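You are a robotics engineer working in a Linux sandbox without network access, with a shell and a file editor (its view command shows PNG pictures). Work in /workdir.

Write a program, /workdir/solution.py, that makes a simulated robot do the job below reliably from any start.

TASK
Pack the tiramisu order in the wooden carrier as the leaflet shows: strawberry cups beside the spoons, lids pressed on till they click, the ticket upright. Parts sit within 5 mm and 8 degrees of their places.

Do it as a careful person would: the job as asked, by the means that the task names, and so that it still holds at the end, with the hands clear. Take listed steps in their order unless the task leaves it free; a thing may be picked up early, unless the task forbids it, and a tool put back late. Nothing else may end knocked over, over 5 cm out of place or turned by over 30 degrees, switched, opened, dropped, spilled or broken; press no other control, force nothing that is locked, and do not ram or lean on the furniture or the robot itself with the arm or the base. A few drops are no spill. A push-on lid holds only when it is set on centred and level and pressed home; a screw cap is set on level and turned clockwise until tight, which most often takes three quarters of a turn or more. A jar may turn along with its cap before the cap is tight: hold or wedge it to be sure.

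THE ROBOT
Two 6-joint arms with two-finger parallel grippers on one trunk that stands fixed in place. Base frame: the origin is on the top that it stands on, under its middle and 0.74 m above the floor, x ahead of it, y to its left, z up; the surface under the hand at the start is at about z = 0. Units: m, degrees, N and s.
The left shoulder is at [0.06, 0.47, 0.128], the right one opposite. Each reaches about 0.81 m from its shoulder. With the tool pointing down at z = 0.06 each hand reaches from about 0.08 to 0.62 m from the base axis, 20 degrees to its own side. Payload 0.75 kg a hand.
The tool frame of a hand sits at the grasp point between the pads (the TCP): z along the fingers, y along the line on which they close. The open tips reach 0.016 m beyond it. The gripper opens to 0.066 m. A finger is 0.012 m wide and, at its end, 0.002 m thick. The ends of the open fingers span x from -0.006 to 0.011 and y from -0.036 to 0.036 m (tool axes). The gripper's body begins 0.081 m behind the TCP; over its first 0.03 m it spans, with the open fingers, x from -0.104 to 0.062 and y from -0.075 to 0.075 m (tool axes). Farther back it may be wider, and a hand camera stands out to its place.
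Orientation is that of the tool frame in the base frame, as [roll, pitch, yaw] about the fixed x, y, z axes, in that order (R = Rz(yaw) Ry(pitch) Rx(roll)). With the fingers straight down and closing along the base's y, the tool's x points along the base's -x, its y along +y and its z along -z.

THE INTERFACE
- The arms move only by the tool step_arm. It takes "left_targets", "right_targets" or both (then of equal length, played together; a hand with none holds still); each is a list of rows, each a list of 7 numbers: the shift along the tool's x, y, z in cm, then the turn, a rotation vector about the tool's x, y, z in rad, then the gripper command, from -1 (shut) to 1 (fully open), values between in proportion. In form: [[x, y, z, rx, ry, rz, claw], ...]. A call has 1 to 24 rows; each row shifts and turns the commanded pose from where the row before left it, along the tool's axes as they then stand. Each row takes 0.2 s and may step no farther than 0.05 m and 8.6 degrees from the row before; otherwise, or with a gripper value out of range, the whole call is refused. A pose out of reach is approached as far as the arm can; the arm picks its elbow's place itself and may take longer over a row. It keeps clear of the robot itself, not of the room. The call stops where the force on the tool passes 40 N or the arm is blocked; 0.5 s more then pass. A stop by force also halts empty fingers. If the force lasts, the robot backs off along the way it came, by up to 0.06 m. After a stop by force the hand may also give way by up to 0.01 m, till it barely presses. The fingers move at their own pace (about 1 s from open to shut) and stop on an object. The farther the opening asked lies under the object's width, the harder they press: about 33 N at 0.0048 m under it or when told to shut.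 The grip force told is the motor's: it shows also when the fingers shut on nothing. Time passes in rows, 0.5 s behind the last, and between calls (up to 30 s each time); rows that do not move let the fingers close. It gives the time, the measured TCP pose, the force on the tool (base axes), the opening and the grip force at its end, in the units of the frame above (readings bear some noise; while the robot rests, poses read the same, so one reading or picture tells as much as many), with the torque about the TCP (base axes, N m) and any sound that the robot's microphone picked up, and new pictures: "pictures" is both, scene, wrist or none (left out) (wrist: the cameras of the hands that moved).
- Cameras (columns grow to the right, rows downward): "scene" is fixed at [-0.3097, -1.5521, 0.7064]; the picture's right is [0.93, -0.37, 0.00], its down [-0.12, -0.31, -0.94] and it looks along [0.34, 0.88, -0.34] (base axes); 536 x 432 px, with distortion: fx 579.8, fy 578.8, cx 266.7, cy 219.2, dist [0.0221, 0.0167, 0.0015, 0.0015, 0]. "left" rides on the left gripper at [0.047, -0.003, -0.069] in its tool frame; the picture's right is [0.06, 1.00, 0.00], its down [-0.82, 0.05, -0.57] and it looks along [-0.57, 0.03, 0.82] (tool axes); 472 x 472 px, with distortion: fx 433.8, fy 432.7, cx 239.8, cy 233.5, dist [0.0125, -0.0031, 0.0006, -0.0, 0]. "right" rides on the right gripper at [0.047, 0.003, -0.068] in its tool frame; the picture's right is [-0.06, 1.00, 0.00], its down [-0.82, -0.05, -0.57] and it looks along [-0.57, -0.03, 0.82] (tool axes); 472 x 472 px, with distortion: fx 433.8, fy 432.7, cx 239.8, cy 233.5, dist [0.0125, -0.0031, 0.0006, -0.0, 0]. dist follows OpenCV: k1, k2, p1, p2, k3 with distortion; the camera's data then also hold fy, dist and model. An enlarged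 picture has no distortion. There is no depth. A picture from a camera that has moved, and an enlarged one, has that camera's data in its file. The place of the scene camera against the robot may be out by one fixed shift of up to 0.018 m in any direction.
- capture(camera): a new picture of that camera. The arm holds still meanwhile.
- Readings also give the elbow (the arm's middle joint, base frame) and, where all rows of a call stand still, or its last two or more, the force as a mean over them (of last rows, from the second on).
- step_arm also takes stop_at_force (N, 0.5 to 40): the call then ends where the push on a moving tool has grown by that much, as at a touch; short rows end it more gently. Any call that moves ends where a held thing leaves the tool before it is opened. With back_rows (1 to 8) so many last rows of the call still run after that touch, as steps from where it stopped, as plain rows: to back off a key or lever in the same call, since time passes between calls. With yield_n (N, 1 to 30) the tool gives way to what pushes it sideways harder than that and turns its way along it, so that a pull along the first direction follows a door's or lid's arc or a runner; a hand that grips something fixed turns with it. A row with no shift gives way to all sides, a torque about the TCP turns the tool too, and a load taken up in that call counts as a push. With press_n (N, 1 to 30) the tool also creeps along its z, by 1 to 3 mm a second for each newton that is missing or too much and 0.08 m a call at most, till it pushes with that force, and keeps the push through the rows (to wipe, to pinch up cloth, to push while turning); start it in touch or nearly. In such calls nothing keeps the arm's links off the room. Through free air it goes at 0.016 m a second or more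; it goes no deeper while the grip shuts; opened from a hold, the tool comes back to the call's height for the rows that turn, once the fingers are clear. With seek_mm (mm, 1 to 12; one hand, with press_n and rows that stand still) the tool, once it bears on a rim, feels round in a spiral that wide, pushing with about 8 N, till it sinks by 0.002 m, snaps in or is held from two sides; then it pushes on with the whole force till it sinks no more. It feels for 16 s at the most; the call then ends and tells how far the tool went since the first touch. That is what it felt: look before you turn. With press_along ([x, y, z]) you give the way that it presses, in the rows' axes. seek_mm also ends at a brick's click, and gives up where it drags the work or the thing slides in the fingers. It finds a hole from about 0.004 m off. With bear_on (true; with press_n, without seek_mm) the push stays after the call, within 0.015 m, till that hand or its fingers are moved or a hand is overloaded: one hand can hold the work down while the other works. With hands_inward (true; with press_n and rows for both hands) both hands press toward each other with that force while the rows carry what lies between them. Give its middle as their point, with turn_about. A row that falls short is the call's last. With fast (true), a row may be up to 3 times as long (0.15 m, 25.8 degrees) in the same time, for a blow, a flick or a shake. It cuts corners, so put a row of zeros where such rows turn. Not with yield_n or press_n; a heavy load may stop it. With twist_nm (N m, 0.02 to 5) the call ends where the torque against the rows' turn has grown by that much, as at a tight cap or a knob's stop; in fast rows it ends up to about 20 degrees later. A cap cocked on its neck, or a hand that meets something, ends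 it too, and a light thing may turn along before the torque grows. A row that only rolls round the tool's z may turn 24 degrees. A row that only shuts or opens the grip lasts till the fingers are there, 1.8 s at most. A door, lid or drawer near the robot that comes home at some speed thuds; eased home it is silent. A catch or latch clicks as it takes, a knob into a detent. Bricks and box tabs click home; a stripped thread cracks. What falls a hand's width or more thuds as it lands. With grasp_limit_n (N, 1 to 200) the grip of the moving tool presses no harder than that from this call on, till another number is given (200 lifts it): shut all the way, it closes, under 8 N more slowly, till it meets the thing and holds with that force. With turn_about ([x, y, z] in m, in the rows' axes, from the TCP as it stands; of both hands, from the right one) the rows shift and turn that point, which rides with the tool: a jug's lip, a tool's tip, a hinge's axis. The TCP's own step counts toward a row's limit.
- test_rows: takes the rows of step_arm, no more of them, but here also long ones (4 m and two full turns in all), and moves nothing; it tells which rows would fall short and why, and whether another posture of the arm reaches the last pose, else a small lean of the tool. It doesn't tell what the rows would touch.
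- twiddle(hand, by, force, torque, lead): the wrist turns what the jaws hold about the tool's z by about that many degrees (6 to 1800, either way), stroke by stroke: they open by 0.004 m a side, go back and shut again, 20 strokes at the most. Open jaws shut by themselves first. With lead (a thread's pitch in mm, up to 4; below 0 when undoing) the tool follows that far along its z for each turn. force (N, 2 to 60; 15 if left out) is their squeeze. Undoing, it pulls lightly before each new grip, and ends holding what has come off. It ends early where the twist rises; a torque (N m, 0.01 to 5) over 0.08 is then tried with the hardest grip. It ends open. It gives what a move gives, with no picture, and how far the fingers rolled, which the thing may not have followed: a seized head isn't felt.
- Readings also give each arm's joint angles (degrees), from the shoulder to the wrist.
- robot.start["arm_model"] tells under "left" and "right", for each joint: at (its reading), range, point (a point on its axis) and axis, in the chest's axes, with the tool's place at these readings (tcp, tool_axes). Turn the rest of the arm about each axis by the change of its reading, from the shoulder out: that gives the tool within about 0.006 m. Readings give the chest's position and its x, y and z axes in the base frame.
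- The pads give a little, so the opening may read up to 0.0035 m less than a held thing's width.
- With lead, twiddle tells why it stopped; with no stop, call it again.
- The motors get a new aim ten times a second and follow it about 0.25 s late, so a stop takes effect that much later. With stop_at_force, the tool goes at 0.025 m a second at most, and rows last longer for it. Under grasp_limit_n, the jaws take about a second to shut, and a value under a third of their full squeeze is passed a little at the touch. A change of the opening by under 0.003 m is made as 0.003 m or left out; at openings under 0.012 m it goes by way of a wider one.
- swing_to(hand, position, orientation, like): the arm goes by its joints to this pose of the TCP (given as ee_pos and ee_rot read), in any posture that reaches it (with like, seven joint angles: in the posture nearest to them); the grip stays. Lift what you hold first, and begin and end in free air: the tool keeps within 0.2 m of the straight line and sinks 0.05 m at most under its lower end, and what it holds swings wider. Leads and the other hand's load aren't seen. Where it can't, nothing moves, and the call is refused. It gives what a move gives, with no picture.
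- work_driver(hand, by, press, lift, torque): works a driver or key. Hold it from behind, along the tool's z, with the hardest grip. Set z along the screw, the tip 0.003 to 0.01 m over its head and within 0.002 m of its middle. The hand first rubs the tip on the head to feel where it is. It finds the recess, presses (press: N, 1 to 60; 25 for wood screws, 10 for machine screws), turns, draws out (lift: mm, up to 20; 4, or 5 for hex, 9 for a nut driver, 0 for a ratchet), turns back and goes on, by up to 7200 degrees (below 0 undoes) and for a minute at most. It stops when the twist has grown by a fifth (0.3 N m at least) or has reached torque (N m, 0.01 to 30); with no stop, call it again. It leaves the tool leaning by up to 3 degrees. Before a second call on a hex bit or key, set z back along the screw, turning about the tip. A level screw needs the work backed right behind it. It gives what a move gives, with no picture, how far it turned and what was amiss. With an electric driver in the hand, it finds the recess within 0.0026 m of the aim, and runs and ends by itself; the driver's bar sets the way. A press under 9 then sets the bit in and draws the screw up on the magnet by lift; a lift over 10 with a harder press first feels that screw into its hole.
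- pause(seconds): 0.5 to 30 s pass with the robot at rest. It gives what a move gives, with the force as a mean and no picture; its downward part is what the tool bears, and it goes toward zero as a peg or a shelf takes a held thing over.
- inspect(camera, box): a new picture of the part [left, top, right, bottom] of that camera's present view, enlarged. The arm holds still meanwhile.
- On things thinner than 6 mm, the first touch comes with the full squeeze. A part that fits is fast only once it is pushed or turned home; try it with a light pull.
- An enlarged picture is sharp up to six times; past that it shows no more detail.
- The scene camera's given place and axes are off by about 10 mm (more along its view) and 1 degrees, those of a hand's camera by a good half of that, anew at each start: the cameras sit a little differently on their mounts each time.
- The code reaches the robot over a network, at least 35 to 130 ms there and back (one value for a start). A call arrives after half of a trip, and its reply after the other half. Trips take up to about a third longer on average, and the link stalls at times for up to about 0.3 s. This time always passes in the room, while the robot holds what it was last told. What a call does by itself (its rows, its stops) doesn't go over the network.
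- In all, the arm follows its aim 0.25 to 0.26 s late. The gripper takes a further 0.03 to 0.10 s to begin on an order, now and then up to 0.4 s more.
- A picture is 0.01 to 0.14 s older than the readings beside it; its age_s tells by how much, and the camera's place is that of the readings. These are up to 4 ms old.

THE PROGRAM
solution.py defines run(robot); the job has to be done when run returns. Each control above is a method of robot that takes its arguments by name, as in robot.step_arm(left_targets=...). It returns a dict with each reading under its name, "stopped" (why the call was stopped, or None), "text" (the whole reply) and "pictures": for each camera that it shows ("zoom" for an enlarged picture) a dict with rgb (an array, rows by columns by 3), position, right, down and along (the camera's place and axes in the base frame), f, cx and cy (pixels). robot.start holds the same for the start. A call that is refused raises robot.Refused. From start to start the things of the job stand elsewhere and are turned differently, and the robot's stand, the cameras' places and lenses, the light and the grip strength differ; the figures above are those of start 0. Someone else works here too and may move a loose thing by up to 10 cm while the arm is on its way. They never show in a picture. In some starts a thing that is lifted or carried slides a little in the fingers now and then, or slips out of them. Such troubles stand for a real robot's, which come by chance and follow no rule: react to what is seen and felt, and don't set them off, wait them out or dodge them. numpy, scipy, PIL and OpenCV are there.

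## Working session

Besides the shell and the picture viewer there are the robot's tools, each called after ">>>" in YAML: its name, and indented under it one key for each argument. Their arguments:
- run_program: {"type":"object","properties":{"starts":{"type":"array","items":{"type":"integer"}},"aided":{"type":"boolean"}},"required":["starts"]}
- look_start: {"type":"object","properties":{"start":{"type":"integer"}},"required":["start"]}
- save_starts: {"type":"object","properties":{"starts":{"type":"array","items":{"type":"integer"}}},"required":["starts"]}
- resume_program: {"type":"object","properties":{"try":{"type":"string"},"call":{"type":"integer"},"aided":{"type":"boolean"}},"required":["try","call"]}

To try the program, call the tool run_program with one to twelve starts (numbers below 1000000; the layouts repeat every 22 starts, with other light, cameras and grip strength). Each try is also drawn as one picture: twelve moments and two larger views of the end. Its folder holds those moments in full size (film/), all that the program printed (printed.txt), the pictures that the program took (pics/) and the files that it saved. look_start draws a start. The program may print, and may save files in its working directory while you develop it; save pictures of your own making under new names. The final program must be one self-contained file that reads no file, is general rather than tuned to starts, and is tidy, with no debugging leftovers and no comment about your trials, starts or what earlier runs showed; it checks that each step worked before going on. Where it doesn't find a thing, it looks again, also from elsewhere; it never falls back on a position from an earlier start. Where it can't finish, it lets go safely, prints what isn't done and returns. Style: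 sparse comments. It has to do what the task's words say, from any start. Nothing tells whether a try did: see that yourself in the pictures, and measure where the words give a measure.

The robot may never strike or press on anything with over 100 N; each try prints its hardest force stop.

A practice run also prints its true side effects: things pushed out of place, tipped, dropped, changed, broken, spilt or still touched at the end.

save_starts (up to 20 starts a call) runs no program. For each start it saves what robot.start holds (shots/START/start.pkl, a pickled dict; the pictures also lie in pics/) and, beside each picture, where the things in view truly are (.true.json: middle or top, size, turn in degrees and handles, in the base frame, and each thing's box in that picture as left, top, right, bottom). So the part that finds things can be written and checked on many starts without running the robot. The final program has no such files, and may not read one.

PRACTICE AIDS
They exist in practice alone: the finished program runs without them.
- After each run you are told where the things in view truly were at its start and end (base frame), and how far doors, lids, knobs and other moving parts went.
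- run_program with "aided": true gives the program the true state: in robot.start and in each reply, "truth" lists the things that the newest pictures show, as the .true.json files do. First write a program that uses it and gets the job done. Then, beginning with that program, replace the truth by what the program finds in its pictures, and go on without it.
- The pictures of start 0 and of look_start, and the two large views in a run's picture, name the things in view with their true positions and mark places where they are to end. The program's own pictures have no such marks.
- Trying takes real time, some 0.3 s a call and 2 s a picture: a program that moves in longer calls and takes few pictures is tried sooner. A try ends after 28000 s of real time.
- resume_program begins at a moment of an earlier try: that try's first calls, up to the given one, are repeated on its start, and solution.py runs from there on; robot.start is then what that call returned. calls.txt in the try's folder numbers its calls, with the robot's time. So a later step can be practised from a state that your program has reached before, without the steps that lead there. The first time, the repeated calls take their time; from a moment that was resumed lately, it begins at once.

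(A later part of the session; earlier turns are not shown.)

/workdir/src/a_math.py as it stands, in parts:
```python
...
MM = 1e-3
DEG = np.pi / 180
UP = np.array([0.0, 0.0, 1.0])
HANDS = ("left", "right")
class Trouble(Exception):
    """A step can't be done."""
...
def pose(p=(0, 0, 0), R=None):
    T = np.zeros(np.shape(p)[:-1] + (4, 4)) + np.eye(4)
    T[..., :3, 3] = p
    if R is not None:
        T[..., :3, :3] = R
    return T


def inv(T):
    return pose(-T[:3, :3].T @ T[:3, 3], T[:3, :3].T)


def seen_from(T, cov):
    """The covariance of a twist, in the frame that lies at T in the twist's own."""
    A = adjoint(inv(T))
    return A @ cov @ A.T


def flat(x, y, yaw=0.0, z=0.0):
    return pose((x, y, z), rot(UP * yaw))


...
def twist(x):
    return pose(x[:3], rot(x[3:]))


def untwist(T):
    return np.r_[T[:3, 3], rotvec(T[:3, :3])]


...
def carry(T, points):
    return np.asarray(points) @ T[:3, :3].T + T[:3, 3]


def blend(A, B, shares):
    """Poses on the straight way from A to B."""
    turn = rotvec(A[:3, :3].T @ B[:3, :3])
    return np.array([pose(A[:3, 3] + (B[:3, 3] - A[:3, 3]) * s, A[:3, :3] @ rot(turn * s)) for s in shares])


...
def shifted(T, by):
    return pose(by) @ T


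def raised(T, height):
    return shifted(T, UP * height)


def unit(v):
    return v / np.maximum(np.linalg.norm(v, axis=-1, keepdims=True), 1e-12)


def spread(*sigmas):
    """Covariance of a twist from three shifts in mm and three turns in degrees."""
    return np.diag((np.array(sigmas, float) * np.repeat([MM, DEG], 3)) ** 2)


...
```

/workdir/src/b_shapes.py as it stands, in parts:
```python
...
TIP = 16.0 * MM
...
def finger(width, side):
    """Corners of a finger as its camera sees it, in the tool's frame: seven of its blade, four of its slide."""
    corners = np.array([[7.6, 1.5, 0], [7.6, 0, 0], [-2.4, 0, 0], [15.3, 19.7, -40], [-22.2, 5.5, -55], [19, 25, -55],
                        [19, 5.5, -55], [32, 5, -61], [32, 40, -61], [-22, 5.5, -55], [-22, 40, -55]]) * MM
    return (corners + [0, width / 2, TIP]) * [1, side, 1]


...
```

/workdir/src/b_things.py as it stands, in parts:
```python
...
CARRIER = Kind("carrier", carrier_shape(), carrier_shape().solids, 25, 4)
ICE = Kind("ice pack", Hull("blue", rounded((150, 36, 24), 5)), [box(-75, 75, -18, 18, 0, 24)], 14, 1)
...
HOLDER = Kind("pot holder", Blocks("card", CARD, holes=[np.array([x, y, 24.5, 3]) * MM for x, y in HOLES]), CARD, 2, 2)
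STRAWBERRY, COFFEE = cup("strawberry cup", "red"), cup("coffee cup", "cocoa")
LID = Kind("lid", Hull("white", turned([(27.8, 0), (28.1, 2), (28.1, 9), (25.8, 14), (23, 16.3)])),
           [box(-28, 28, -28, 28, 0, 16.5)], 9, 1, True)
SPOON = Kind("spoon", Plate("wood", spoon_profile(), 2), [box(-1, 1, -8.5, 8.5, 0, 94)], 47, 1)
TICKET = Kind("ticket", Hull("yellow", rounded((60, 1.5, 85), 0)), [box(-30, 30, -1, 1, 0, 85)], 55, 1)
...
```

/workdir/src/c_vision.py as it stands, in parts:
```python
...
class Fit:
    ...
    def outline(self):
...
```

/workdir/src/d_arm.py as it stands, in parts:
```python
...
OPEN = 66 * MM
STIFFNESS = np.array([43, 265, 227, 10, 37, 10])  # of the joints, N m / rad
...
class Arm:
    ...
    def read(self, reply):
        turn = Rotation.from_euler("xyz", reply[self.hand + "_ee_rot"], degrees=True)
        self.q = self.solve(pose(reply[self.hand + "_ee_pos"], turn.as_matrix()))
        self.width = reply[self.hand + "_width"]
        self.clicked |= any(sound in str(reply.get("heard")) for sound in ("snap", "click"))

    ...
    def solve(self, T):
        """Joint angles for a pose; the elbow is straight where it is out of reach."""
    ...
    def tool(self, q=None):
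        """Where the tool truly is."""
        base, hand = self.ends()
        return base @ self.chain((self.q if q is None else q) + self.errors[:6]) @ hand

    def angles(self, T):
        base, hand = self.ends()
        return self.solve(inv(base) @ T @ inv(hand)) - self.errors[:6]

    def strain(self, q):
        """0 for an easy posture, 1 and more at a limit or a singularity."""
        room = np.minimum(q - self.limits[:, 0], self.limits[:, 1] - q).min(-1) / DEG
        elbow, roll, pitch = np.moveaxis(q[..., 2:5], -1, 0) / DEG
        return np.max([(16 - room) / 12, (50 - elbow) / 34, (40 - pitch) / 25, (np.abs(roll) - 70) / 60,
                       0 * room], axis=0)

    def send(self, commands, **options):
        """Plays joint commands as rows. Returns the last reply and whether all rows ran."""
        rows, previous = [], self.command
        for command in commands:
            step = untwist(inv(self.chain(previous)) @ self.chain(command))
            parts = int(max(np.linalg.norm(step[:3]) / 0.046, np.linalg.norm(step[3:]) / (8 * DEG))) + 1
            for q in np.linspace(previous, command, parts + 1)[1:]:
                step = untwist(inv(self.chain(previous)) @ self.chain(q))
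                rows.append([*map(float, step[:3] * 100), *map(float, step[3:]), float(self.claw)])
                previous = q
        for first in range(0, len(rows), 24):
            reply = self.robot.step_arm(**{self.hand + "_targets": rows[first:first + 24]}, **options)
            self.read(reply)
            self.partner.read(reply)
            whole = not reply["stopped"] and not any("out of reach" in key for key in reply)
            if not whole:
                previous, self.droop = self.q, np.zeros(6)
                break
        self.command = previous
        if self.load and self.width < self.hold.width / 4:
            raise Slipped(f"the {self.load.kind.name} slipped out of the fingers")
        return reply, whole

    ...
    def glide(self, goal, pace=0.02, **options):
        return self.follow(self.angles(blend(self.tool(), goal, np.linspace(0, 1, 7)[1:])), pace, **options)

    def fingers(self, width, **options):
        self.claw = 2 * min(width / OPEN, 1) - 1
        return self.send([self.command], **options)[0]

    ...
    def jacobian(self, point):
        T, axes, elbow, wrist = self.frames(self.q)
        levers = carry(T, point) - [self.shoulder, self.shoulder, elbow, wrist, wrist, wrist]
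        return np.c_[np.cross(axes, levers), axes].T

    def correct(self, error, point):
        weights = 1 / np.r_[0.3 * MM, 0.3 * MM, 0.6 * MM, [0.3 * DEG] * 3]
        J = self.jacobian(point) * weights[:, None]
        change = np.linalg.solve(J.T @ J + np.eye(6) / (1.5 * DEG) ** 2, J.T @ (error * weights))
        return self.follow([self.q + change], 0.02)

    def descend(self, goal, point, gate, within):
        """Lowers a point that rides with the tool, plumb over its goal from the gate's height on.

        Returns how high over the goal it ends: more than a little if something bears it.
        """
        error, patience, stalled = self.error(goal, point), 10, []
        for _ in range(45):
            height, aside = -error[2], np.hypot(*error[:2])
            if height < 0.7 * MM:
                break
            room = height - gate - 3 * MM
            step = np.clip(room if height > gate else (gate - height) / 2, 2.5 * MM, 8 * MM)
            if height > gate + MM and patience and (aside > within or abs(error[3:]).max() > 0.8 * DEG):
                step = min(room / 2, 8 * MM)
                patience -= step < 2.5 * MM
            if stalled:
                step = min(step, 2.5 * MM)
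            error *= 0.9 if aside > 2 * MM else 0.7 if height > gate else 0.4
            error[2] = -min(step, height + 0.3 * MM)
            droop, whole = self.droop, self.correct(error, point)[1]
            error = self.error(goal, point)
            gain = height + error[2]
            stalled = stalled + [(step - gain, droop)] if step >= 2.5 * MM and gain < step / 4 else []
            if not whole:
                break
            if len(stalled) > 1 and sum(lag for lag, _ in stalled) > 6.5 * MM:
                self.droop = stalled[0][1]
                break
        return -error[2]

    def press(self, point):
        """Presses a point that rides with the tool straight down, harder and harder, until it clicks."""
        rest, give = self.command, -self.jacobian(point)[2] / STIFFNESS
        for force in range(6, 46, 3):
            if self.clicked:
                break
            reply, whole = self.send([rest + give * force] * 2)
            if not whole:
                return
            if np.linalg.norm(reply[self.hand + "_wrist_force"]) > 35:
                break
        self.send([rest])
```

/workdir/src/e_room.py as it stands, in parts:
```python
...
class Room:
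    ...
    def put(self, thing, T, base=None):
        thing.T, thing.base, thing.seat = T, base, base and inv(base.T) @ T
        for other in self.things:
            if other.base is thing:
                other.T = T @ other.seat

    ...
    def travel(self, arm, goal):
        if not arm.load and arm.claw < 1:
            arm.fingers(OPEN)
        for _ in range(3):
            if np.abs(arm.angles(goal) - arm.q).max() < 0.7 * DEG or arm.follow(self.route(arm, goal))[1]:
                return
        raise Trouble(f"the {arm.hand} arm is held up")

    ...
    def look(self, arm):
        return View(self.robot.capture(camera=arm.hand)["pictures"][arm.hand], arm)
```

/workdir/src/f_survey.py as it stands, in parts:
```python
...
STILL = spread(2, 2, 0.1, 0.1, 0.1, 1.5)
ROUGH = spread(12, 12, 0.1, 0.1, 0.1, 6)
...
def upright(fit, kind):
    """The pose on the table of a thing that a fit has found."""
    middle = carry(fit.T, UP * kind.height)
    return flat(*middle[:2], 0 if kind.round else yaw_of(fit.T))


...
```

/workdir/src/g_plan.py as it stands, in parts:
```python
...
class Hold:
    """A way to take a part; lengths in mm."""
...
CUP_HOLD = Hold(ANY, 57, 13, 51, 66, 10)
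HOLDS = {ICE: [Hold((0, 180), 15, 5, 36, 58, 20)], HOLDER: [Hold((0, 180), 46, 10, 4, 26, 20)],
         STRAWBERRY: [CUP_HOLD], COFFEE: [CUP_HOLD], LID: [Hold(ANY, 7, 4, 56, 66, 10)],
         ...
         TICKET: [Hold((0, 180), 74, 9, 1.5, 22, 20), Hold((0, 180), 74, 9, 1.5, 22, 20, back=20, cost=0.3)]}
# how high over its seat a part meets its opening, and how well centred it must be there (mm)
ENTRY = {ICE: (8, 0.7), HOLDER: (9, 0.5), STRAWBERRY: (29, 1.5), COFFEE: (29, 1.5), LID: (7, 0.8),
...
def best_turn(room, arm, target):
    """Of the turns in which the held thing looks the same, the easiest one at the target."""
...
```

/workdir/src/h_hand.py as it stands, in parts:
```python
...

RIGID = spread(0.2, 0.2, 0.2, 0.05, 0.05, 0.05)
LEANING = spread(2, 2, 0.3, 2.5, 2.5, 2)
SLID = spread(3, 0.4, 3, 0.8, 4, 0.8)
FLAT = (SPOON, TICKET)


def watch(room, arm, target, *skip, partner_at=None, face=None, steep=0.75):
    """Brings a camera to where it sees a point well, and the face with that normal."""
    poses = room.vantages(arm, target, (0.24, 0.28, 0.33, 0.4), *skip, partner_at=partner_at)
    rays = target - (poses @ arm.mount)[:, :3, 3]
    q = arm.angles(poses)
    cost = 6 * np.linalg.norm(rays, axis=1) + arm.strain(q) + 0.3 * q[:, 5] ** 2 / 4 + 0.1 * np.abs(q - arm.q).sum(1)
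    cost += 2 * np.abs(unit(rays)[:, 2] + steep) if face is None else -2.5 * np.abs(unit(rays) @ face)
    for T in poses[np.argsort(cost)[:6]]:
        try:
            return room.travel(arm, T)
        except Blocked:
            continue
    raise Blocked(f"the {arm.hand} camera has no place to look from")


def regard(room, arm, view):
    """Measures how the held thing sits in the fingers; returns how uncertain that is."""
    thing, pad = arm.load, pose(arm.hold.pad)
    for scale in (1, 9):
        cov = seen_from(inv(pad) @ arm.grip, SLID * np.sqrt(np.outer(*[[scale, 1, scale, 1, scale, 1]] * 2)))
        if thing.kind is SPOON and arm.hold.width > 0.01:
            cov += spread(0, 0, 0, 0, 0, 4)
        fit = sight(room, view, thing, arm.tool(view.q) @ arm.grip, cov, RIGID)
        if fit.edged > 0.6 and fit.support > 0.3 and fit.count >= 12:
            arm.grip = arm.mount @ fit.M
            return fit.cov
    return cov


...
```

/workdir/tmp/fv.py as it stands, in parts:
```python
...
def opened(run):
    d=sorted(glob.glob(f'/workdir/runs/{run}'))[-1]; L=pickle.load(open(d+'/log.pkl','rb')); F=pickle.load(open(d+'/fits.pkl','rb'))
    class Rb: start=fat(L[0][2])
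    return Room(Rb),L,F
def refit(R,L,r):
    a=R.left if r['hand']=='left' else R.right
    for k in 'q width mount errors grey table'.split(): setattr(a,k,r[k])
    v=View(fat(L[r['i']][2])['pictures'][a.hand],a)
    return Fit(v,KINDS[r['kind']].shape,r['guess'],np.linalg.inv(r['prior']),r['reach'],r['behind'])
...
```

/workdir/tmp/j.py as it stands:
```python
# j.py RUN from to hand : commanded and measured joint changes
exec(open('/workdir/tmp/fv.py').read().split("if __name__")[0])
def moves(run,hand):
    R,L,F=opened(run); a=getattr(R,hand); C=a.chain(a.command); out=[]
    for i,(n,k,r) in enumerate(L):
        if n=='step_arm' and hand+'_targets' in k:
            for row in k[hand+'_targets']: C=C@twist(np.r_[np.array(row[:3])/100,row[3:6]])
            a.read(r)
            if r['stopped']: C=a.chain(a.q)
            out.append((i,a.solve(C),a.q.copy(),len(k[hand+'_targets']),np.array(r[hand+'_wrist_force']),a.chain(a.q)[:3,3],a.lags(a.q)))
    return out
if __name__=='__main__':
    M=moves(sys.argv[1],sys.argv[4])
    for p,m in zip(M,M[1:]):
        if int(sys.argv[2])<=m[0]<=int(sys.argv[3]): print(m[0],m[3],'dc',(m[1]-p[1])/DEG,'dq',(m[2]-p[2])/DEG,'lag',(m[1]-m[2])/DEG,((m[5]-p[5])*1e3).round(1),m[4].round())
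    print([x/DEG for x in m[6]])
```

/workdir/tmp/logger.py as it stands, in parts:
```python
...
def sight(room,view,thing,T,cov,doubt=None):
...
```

```bash
cd /workdir; cat > tmp/t29.py <<'E'
exec(open('/workdir/tmp/j.py').read().split("if __name__=='__main__':\n    M=")[0])
import re
for run in sys.argv[1:]:
    txt=open(glob.glob(f'/workdir/runs/{run}')[0]+'/out.txt').read().splitlines(); R,L,F=opened(run); MM_={h:{m[0]:m for m in moves(run,h)} for h in HANDS}
    what=''
    for j,l in enumerate(txt):
        w=l.split()
        if len(w)>3 and w[2] in('pick','place','press_on'): what=w[2][:2]+' '+w[4][:5]
        if 'descend gate' in l and what[:2]=='pl':
            end=int(w[0]); hs=[float(x.split('/')[0]) for x in w[5:] if '/' in x]; hand='left' if end in MM_['left'] else 'right'; M=MM_[hand]; a=getattr(R,hand)
            ks=sorted(k for k in M if k<=end)[-len(hs)-3:]; d=np.zeros(6); out=[]
            for p,m in zip([M[k] for k in ks],[M[k] for k in ks[1:]]):
                sag,fr=m[6]; way=np.sign(m[1]-p[1]); lag=m[1]-m[2]-sag; moved=way*(m[2]-p[2])>.15*DEG
                d=np.where(moved,lag-way*fr,np.clip(d,lag-fr,lag+fr)); a.q=m[2]; J=-a.jacobian(np.array([0,0,.03]))[2,1:3]; out.append((J@(d*STIFFNESS)[1:3])/(J@J))
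            out=np.array(out[2:]); print(run[-1],what,'ok' if 'True' in txt[j+1] else 'NO',' '.join('%.0f:%.0f'%(h,f) for h,f in zip(hs,out))[-150:])
E
python3 tmp/t29.py 020_start1 020_start5; python3 tmp/t29.py 020_start2 | head -5
```

```text
Traceback (most recent call last):
  File "/workdir/tmp/t29.py", line 8, in <module>
    if len(w)>3 and w[2] in('pick','place','press_on'): what=w[2][:2]+' '+w[4][:5]
                                                                          ~^^^
IndexError: list index out of range
Traceback (most recent call last):
  File "/workdir/tmp/t29.py", line 8, in <module>
    if len(w)>3 and w[2] in('pick','place','press_on'): what=w[2][:2]+' '+w[4][:5]
                                                                          ~^^^
IndexError: list index out of range
```

View /workdir/tmp/m.png

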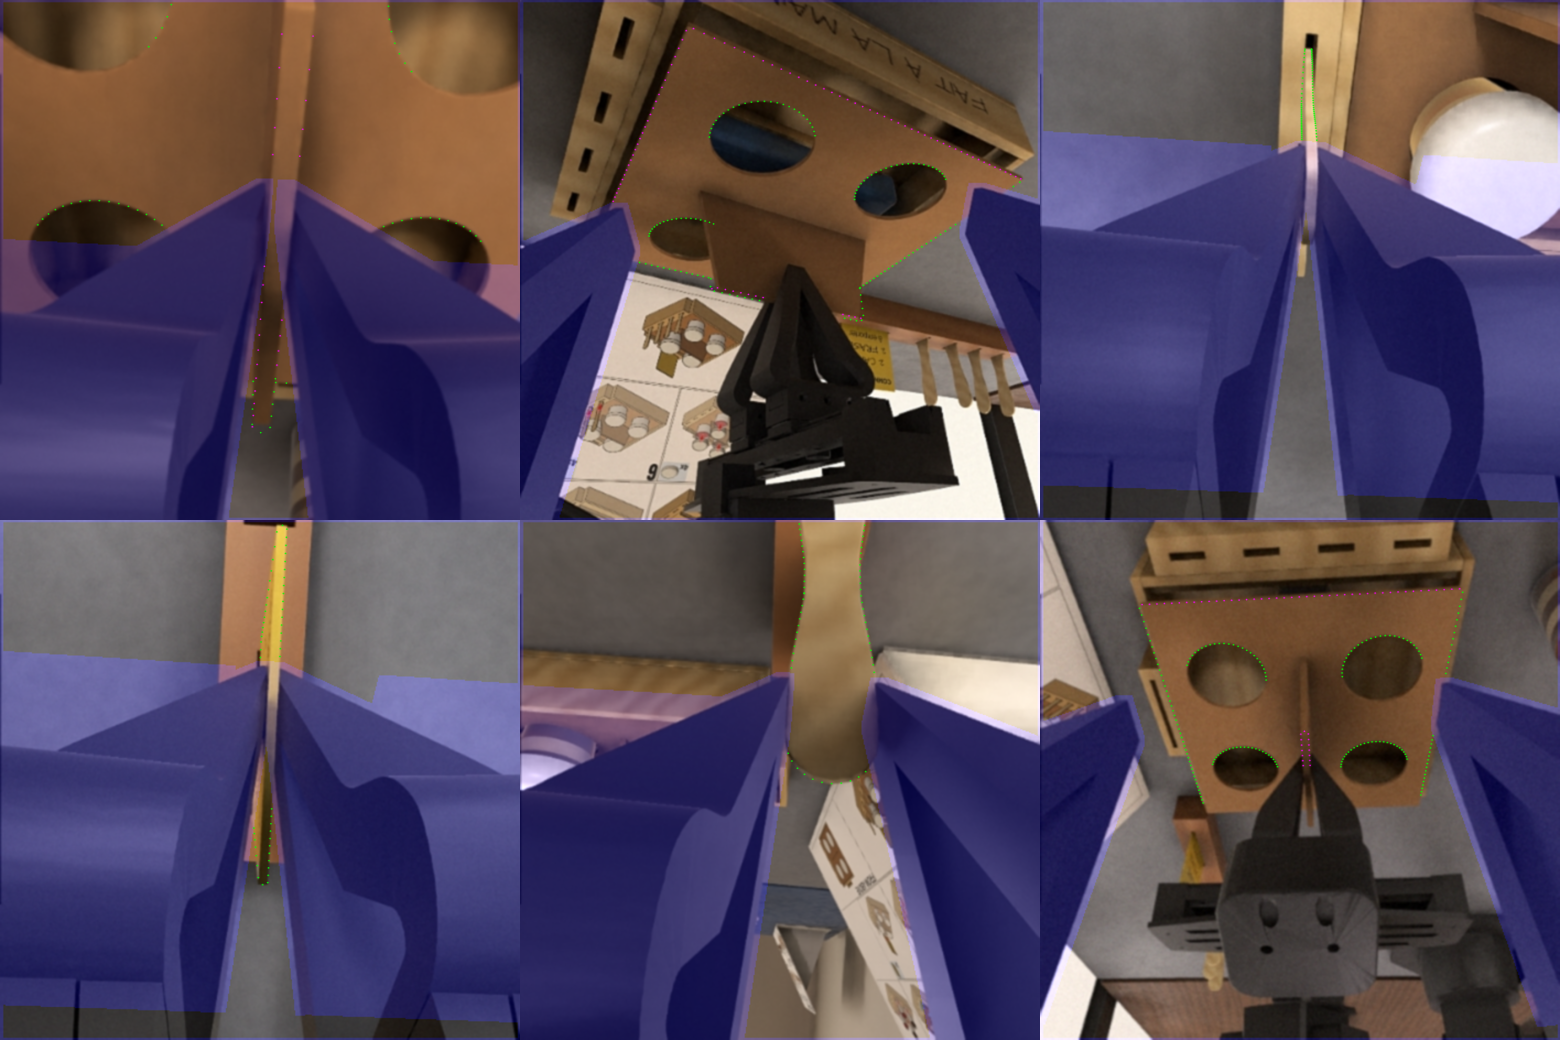

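```bash
cd /workdir; cat > tmp/t30.py <<'E'
exec(open('/workdir/tmp/fv.py').read().split("if __name__")[0])
A=[];b=[]
for run,n,row in (('020_start2',150,283),('020_start1',290,211),('018_start3',240,245)):
    R,L,F=opened(run); f=refit(R,L,F[n]); m=F[n]['mount']; d=m[:3,:3]@np.r_[(np.array([20,row+1])-f.view.c)/f.view.f,1]; print(m[:3,3]*1e3,d)
    nrm=unit(np.array([-d[2],d[0]])); A.append(nrm); b.append(nrm@m[[0,2],3]*1e3)
A=np.array(A); b=np.array(b); print(np.linalg.lstsq(A,b,rcond=None)[0]-[0,16])
for z in (-50,-55,-61): print(z,(b-A[:,1]*(z+16))/A[:,0])
E
python3 tmp/t30.py; sed -i "s/if len(w)>3 and w\[2\]/if len(w)>4 and w[2]/" tmp/t29.py; python3 tmp/t29.py 020_start1 020_start5; python3 tmp/t29.py 020_start2 | head -5
```

```text
[ 51.73  -5.28 -72.97] [-0.7  -0.46  0.75]
[ 45.05  -3.93 -75.86] [-0.57 -0.47  0.85]
[ 44.08 -11.14 -69.42] [-0.63 -0.47  0.8 ]
[ 20.98 -56.07]
-50 [15.21 16.8  16.4 ]
-55 [19.9  20.17 20.31]
-61 [25.52 24.22 25.  ]
```

```bash
cd /workdir; python3 - <<'E'
import sys; sys.path.insert(0,'tmp'); from ed import *
sub('src/b_shapes.py','[32, 5, -61], [32, 40, -61], [-22, 5.5, -55], [-22, 40, -55]','[20.3, 5, -55], [20.3, 40, -55], [-22, 5.5, -55], [-22, 40, -55]')
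E
grep -n "place\|press_on" runs/020_start1/out.txt | head -5; sed -i "s/if len(w)>4 and w\[2\] in('pick','place','press_on'): what=.*/if len(w)>4 and w[2]=='pick': what=w[4][:5]/; s/and what\[:2\]=='pl':/and 'lower' in txt[j+1] and '->' in txt[j+1]:/" tmp/t29.py; python3 tmp/t29.py 020_start1 020_start5; python3 tmp/t29.py 020_start2 | head -5
```

```text
11:  63   120 place  left 
32: 109   181 place  left 
77: 184   267 place  right 
99: 223   318 place  right 
121: 260   375 place  left 
1 ice ok 49:-4 42:-4 34:-3 26:-3 16:-6 15:-5 13:-5 12:-5 12:-5 10:-5 10:-5 10:-4 10:-4 10:-5 8:-5 5:-5 4:-5 1:-5 0:-4
1 pot NO 24:-3 16:-5 15:-4 10:-6 9:-5 9:-4 8:-2 6:-2 5:-1 5:1 5:3 5:5
1 pot NO 17:-3 14:-4 11:-5 12:-4 12:-3 11:-4 12:-3 12:-3 12:-3 11:-4 10:-3 12:-2 13:-2 9:-3 8:-2 6:-2 6:0 6:2 6:4
1 pot ok 16:-4 15:-3 11:-4 13:-3 12:-4 16:-2 13:-3 9:-4 6:-5 4:-4 2:-4 1:-3 1:-1 1:0
1 straw ok 48:-3 37:-5 34:-5 31:-5 31:-4 28:-5 28:-3 26:-3 23:-3 18:-4 15:-3 9:-2 -1:-3
1 straw ok 45:10 38:-3 34:-2 29:-4 29:-2 24:-3 22:-4 17:-4 13:-3 6:-3 -0:-3
1 coffe ok 48:-5 41:-4 33:-4 30:-4 25:-5 23:-5 20:-5 16:-4 6:-6 2:-4 0:-4
1 coffe ok 50:-4 41:-4 34:-4 31:-4 31:-3 28:-4 27:-3 23:-4 19:-4 15:-3 8:-4 1:-3 1:-2 0:-2
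1 lid ok 18:-3 12:-4 12:-3 10:-4 9:-3 7:-3 3:-4 1:-3 1:-2 1:-2 1:-1
1 lid ok 20:-2 14:-2 9:-3 7:-3 6:-2 6:-1 4:-1 4:-0 -1:-1
1 lid ok 16:-2 10:-4 9:-4 10:-4 12:-4 10:-3 9:-4 7:-4 4:-4 4:-3 2:-3 0:-2
1 lid ok 19:-1 9:-2 10:-2 4:-3 2:-3 0:-3
1 spoon ok 46:-3 40:-3 36:-4 35:-4 31:-5 28:-5 25:-6 24:-4 22:-4 19:-3 13:-3 4:-4 1:-3 1:-2 1:-1
1 spoon ok 45:-2 36:-5 36:-4 34:-4 32:-3 30:-3 27:-3 24:-4 22:-3 17:-4 10:-3 2:-3 0:-3
1 spoon ok 44:-3 39:-4 36:-4 36:-3 35:-3 35:-3 32:-4 34:-2 31:-4 29:-4 27:-3 24:-4 21:-3 17:-3 10:-2 2:-3 0:-2
1 spoon ok 45:-2 36:-3 36:-3 33:-2 33:0 33:3 33:2 33:3 33:3 33:2 35:4 32:4 32:6 32:5 32:4 30:5 29:8 28:10 26:11 24:11 21:11 13:8 6:9 -1:8
1 ticke ok 31:-3 26:-3 26:-3 22:-3 20:-3 20:-2 17:-2 10:-5 6:-4 0:-4
5 ice ok 48:-4 38:-5 32:-4 24:-4 16:-4 9:-6 11:-5 11:-5 13:-3 8:-5 7:-4 5:-3 2:-4 0:-3
5 pot ok 21:-3 17:-3 15:-3 14:-2 11:-2 10:-3 7:-4 6:-2 5:-2 4:-0 4:2 4:4 4:6
5 straw ok 50:-3 41:-4 32:-4 29:-4 24:-5 22:-4 20:-3 16:-2 10:-2 1:-3
5 straw ok 45:-4 38:-3 32:-3 29:-3 24:-4 22:-4 17:-4 8:-5 5:-3 -1:-3
5 coffe ok 47:-3 40:-3 32:-3 29:-3 28:-2 24:-3 23:-2 19:-2 14:-3 7:-2 -1:-3
5 coffe ok 48:-4 42:-3 32:-3 32:-2 26:-4 22:-5 22:-4 20:-3 16:-3 10:-3 2:-3 -1:-3
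5 lid ok 18:-1 14:-2 9:-3 9:-3 9:-2 7:-2 5:-2 2:-2 1:-2
5 lid ok 18:-2 9:-2 7:-2 6:-1 2:-2 0:-2
5 lid ok 22:-1 13:-3 12:-3 10:-3 8:-3 5:-3 3:-3 0:-3
5 lid ok 15:-4 12:-4 10:-5 10:-4 6:-4 6:-2 4:-3 3:-2 -1:-2
5 spoon ok 47:-2 40:-2 34:-2 31:-4 29:-3 26:-3 24:-3 20:-3 15:-4 8:-2 1:-1
5 spoon ok 46:-3 40:-3 37:-3 34:-3 34:-2 33:-3 32:-3 32:-4 34:-3 31:-3 29:-3 26:-3 24:-4 21:-2 16:-2 8:-3 0:-3
5 spoon ok 47:-4 39:-4 37:-4 34:-4 30:-5 29:-4 27:-3 24:-3 20:-5 16:-3 8:-4 1:-3
5 spoon ok 46:-3 40:-3 36:-4 35:-4 34:-4 34:-4 33:-4 32:-3 32:-4 30:-3 27:-4 25:-3 21:-4 17:-4 10:-3 2:-3 0:-3
5 ticke NO 32:-4 28:-4 25:-5 24:-5 22:-5 22:-5 24:-5 24:-4 22:-4 22:-5 23:-4 21:-3 21:-1 21:1 21:4
5 ticke NO 29:-4 26:-4 25:-3 24:-4 21:-4 21:-2 21:0 21:3
5 ticke ok 30:-4 28:-3 25:-4 23:-5 24:-4 25:-4 22:-5 19:-4 18:-4 15:-4 12:-4 8:-4 2:-5 1:-4
2 ice ok 49:-4 39:-5 34:-4 26:-4 18:-4 11:-4 10:-5 9:-4 6:-4 3:-4 1:-3 0:-2
2 pot NO 22:-4 18:-3 13:-4 14:-3 12:-4 12:-3 11:-3 12:-2 8:-3 7:-2 6:-1 5:0 5:2 5:4 5:6
2 pot NO 15:-3 14:-3 11:-5 13:-3 13:-3 10:-4 11:-3 10:-2 8:-2 5:-2 5:-0 5:2 5:4
2 pot ok 16:-4 12:-4 12:-4 13:-3 13:-3 12:-3 8:-4 6:-4 3:-4 1:-4
2 straw ok 44:-4 43:-3 41:-3 36:-3 33:-3 29:-3 24:-5 23:-4 23:-3 21:-3 15:-4 9:-2 1:-2 0:-1
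```

```bash
cd /workdir; cp -r src tmp/src_020; python3 - <<'E'
import sys; sys.path.insert(0,'tmp'); from ed import *
cut('src/d_arm.py','    def descend(','    def press(','''    def push(self, point):
        """The downward force at a point, but for a constant, from how far shoulder and elbow trail."""
        levers = -self.jacobian(point)[2, 1:3]
        return levers @ (self.droop * STIFFNESS)[1:3] / (levers @ levers)

    def descend(self, goal, point, gate, gauge):
        """Lowers a point that rides with the tool, plumb over its goal from the gate's height on.

        The gauge scales a sideways error so that 1 is just near enough. Returns how high over the goal
        the point ends: more than a little if something bears it.
        """
        error, patience = self.error(goal, point), 10
        pushes, free = [self.push(point)], self.droop
        for _ in range(45):
            height = -error[2]
            if height < 0.7 * MM:
                break
            room = height - gate - 4 * MM
            step = np.clip(room if height > gate else (gate - height) / 2, 2.5 * MM, 8 * MM)
            off = np.linalg.norm(gauge @ error[:2]) > 1 or abs(error[3:]).max() > 0.8 * DEG
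            if off and patience and height > gate + 1.5 * MM:
                step = min(room / 2, 8 * MM)
                patience -= step < 2.5 * MM
            error *= 0.9 if np.hypot(*error[:2]) > 2 * MM else 0.7 if height > gate else 0.4
            step = min(step, height + 0.3 * MM)
            error[2] = -step
            whole = self.correct(error, point)[1]
            error = self.error(goal, point)
            load = self.push(point) - np.median(pushes)
            if not whole or load > (4.5 if height + error[2] < step / 2 and len(pushes) > 2 else 8):
                self.droop = free
                break
            if load < 1.5 or len(pushes) < 3:
                pushes.append(self.push(point))
                free = self.droop
        return -error[2]

''')
sub('src/d_arm.py','''            reply = self.robot.step_arm(**{self.hand + "_targets": rows[first:first + 24]}, **options)
''','''            try:
                reply = self.robot.step_arm(**{self.hand + "_targets": rows[first:first + 24]}, **options)
            except self.robot.Refused as refusal:
                raise Trouble(f"a move of the {self.hand} arm was refused") from refusal
''')
sub('src/g_plan.py','Hold((0, 180), 15, 5, 36, 58, 20)','Hold((0, 180), 17.5, 5, 36, 52, 20)')
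cut('src/g_plan.py','# how high over its seat','TILTS','''# how high over its seat a part meets its opening, and how well centred it must be there along x and y (mm)
ENTRY = {ICE: (8, 1.2, 0.7), HOLDER: (9, 0.6, 0.6), STRAWBERRY: (29, 1.3, 1.3), COFFEE: (29, 1.3, 1.3),
         LID: (7, 0.8, 0.8), SPOON: (32, 0.5, 2), TICKET: (20, 0.9, 0.5)}
''')
cut('src/h_hand.py','RIGID =','def watch','''RIGID = spread(0.2, 0.2, 0.2, 0.05, 0.05, 0.05)
LEANING = spread(2, 2, 0.3, 3.5, 3.5, 2.5)
SLID = spread(3, 0.4, 3, 0.8, 4, 0.8)
FLAT = (SPOON, TICKET)
ROUGHLY = np.eye(2) / (1.5 * MM)
# where to aim, try by try, at an opening that a part doesn't enter
AIMS = np.array([(0, 0), (0, 0), (1, 1), (-1, -1), (1, -1), (-1, 1), (0, 0), (2, 1.5), (-2, -1.5)]) * 0.8 * MM


''')
cut('src/h_hand.py','def regard',None,'''def track(room, view):
    """Fits the carrier in a picture and follows it where it has been shifted."""
    carrier = room.carrier
    fit = sight(room, view, carrier, carrier.T, RIGID)
    for cov in spread(4, 4, 0.1, 0.1, 0.1, 2), ROUGH:
        if fit.support < 0.85:
            wider = sight(room, view, carrier, carrier.T, cov)
            if wider.support > fit.support + 0.08 and wider.count > fit.count:
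                fit = wider
    if fit.good and fit.count > 60:
        T = upright(fit, CARRIER)
        shift = np.linalg.norm(untwist(inv(carrier.T) @ T) * [1, 1, 1, 0, 0, 0.1])
        room.put(carrier, blend(carrier.T, T, [np.clip(shift / (4 * MM), 0.4, 1)])[0])
    elif fit.support < 0.5 and len(fit.outline()[0]) > 120:
        raise Trouble("the carrier isn't where it was")
    return fit


def regard(room, arm, view):
    """Measures how the held thing sits in the fingers; returns how uncertain that is."""
    thing, pad, fits = arm.load, pose(arm.hold.pad), []
    for scale in (1, 3):
        cov = seen_from(inv(pad) @ arm.grip, SLID * np.outer(*[[scale, 1, scale, 1, scale, 1]] * 2))
        if thing.kind is SPOON and arm.hold.width > 0.01:
            cov += spread(0, 0, 0, 0, 0, 4)
        fits.append(sight(room, view, thing, arm.tool(view.q) @ arm.grip, cov, RIGID))
        if fits[0].edged > 0.75:
            break
    fit = fits[-1] if fits[-1].edged > fits[0].edged + 0.1 else fits[0]
    if fit.edged > 0.5 and fit.support > 0.3 and fit.count >= 12:
        arm.grip = arm.mount @ fit.M
        return fit.cov + spread(0.4, 0.4, 0.4, 0.3, 0.3, 0.3)
    return cov


def pick(room, arm, thing, hold, grasp):
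    gate = np.max(thing.kind.solids, (0, 1))[2] - hold.height + TIP - hold.pad[2] + 2 * MM
    room.travel(arm, raised(thing.T @ grasp, gate + 0.016))
    fit = sight(room, room.look(arm), thing, thing.T, LEANING if thing.base else STILL)
    if not fit.good:
        raise Trouble(f"the {thing.kind.name} isn't where it was")
    if hold.opening < OPEN:
        arm.fingers(hold.opening)
    if arm.descend(fit.T @ grasp, hold.pad, gate, ROUGHLY) < 3 * MM:
        arm.fingers(0, grasp_limit_n=hold.squeeze)
    if not max(hold.width / 4, hold.width - 6 * MM) < arm.width < hold.width + 2.5 * MM:
        withdraw(arm, hold)
        raise Trouble(f"the fingers missed the {thing.kind.name}")
    grip = inv(arm.tool()) @ fit.T
    arm.load, arm.hold, arm.grip = thing, hold, shifted(grip, [0, -carry(grip, UP * hold.height)[1], 0])
    arm.glide(raised(arm.tool(), 0.04), 0.012)
    regard(room, arm, room.look(arm))


def align(room, arm):
    """Looks with both cameras; returns where the arm should take the carrier to be, going by the held thing."""
    carrier, view, side = room.carrier, room.look(arm), room.look(arm.partner)
    base = track(room, side)
    loose = regard(room, arm, view)
    held = arm.tool() @ arm.grip
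    own = sight(room, view, carrier, carrier.T, RIGID)
    if own.support > 0.45 and own.count >= 10:
        relative, cov = inv(own.T) @ held, own.cov
    else:
        relative, cov = inv(carrier.T) @ held, seen_from(inv(arm.tool()) @ carrier.T, arm.doubt)
    if base.good:
        ours, theirs = loose + seen_from(relative, cov), seen_from(relative, base.cov + RIGID)
        seen = sight(room, side, arm.load, base.T @ relative, ours + theirs, RIGID)
        if seen.good:
            relative = relative @ twist(ours @ np.linalg.solve(ours + theirs, untwist(inv(seen.guess) @ seen.M)))
    return held @ inv(relative)


def lower(room, arm, seat, aim):
    """Lowers the held thing into its opening; False, with the thing lifted again, if it bears on the rim."""
    kind = arm.load.kind
    entry, *within = np.array(ENTRY[kind]) * MM
    target = align(room, arm) @ seat @ flat(*aim)
    gauge = target[:2, :2].T / np.c_[within]
    if arm.descend(target @ inv(arm.grip), arm.grip[:3, 3], entry, gauge) < 5 * MM:
        relative = inv(align(room, arm) @ seat) @ arm.tool() @ arm.grip
        highest = relative[2, 3] + np.abs(relative[2, :2]) @ kind.solids[0][1, :2]
        if highest < 5 * MM:
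            return True
    arm.glide(raised(target, entry + 12 * MM) @ inv(arm.grip), 0.01)
    return False


def withdraw(arm, hold):
    arm.load = None
    arm.fingers(hold.opening)
    arm.glide(raised(arm.tool(), 0.04), 0.012)


def approach(room, arm, down, rise):
    """Brings the tool that high over a pose, or nearer to the shoulder where that is out of easy reach."""
    inward = np.r_[unit((arm.shoulder - down[:3, 3])[:2]), 0]
    poses = np.array([shifted(down, UP * rise + inward * pull) for pull in np.arange(0, 0.1, 0.015)])
    room.travel(arm, poses[np.argmax(arm.strain(arm.angles(poses)) < 0.85)])


def place(room, arm, seat):
    """Puts the held thing on its seat in the carrier, with the other hand's camera looking on."""
    thing, carrier = arm.load, room.carrier
    seat = seat @ best_turn(room, arm, carrier.T @ seat)
    hover = max(ENTRY[thing.kind][0] * MM, 0.04 - seat[2, 3]) + 0.016
    down = carrier.T @ seat @ inv(arm.grip)
    approach(room, arm, down, max(hover, 0.08 - seat[2, 3]))
    watch(room, arm.partner, carry(carrier.T @ seat, UP * hover), carrier, thing,
          face=face_of(thing.kind, carrier.T @ seat), partner_at=[arm.tool(), down, raised(down, hover)])
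    track(room, room.look(arm.partner))
    arm.glide(raised(carrier.T @ seat, hover) @ inv(arm.grip))
    if not any(lower(room, arm, seat, aim) for aim in AIMS):
        raise Trouble(f"the {thing.kind.name} won't go in")
    room.put(thing, carrier.T @ seat, carrier)
    withdraw(arm, arm.hold)


def face_of(kind, T):
    return {SPOON: T[:3, 0], TICKET: T[:3, 1]}.get(kind)


def set_down(arm, target, gate):
    arm.descend(target @ inv(arm.grip), arm.grip[:3, 3], gate, ROUGHLY * 2)
    withdraw(arm, arm.hold)


def put_back(room, arm):
    """Returns the held thing to where it was taken from."""
    thing = arm.load
    target = thing.T @ best_turn(room, arm, thing.T)
    approach(room, arm, target @ inv(arm.grip), 0.045)
    regard(room, arm, room.look(arm))
    set_down(arm, target, 0.025 if thing.base else 0.005)


def press_on(arm, lid):
    """Presses a lid home with the shut fingertips; True if it clicks."""
    tip = np.array([2.6 * MM, 0, TIP])
    goal = shifted(arm.tool(), carry(lid.T, UP * 15 * MM) - carry(arm.tool(), tip))
    arm.fingers(0, grasp_limit_n=10)
    arm.descend(goal, tip, 0.008, ROUGHLY * 0.6)
    arm.press(tip)
    arm.glide(raised(goal, 0.04))
    return arm.clicked
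''')
E
cat tmp/t11.py | head -30; cat tmp/t13.py
```

```text
exec(open('/workdir/tmp/dev.py').read())
names={'carrier':'carrier','ice pack':'ice','pot holder':'holder','strawberry cup':'straw','coffee cup':'coffee','lid':'lid','spoon':'spoon','ticket':'ticket'}
def report(R):
    W=truthT([t for t in R.truth if 'carrier' in t['name']][0]); out=[]
    for t in R.things:
        if t.T is None: out.append(t.kind.name+' NONE'); continue
        if t.kind.name not in names: out.append('%s (%.3f %.3f %d)'%(t.kind.name,*t.T[:2,3],yaw_of(t.T)/DEG)); continue
        T=t.T if t is R.carrier else W@inv(R.carrier.T)@t.T
        X=min((truthT(x) for x in R.truth if names[t.kind.name] in x['name']),key=lambda X:np.linalg.norm((X-T)[:2,3]))
        out.append('%s %.0f%s'%(t.kind.name[:4],np.linalg.norm((X-T)[:2,3])*1e3,'' if t.kind.round else '/%.0f'%(wrap(yaw_of(T)-yaw_of(X))/DEG)))
    print('  ',', '.join(out))
for S in (0,1,3,6,17):
    R,V,L=load(f'013_start{S}'); A=[v for k,v in enumerate(V[:14]) if k%7!=4]; t0=time.time()
    print(S,locate(R,R.carrier,A),calibrate_on_carrier(R,A))
    for a in R.arms: a.doubt=spread(3,3,3,.8,.8,.8)
    understand(R,A); report(R); t1=time.time()
    A+=V[14:19]+V[28:33]; print('  ',calibrate_on_carrier(R,A))
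    for a in R.arms: a.doubt=spread(1.2,1.2,1.2,.3,.3,.3)
    understand(R,A); report(R); print('   %.1f %.1f s'%(t1-t0,time.time()-t1))
exec(open('/workdir/tmp/dev.py').read())
for S in map(int,sys.argv[1:]) if sys.argv[1:] else range(22):
    R=layout(S); out=[]; t0=time.time(); used={}
    for th,y in zip(R.all_of(SPOON),RACK_SLOTS): th.T=R.rack.T@flat(0,y*MM,-np.pi/2,RACK_FLOOR)
    for th in R.things[3:]:
        if th.T is None: out.append('?'); continue
        k=used[th.kind]=used.get(th.kind,-1)+1; seat=seats(th.kind)[k]
        c,a,h,g=plan(R,th,th.T,R.carrier.T@seat)
        if a is None: out.append('NONE')
        else: out.append('%s%+d%s:%.1f'%(a.hand[0],round(-np.arcsin(g[2,0])/DEG),'e'*HOLDS[th.kind].index(h),c))
        R.put(th,R.carrier.T@seat,R.carrier)
    print(S,' '.join('%-9s'%o for o in out[2:]))
```

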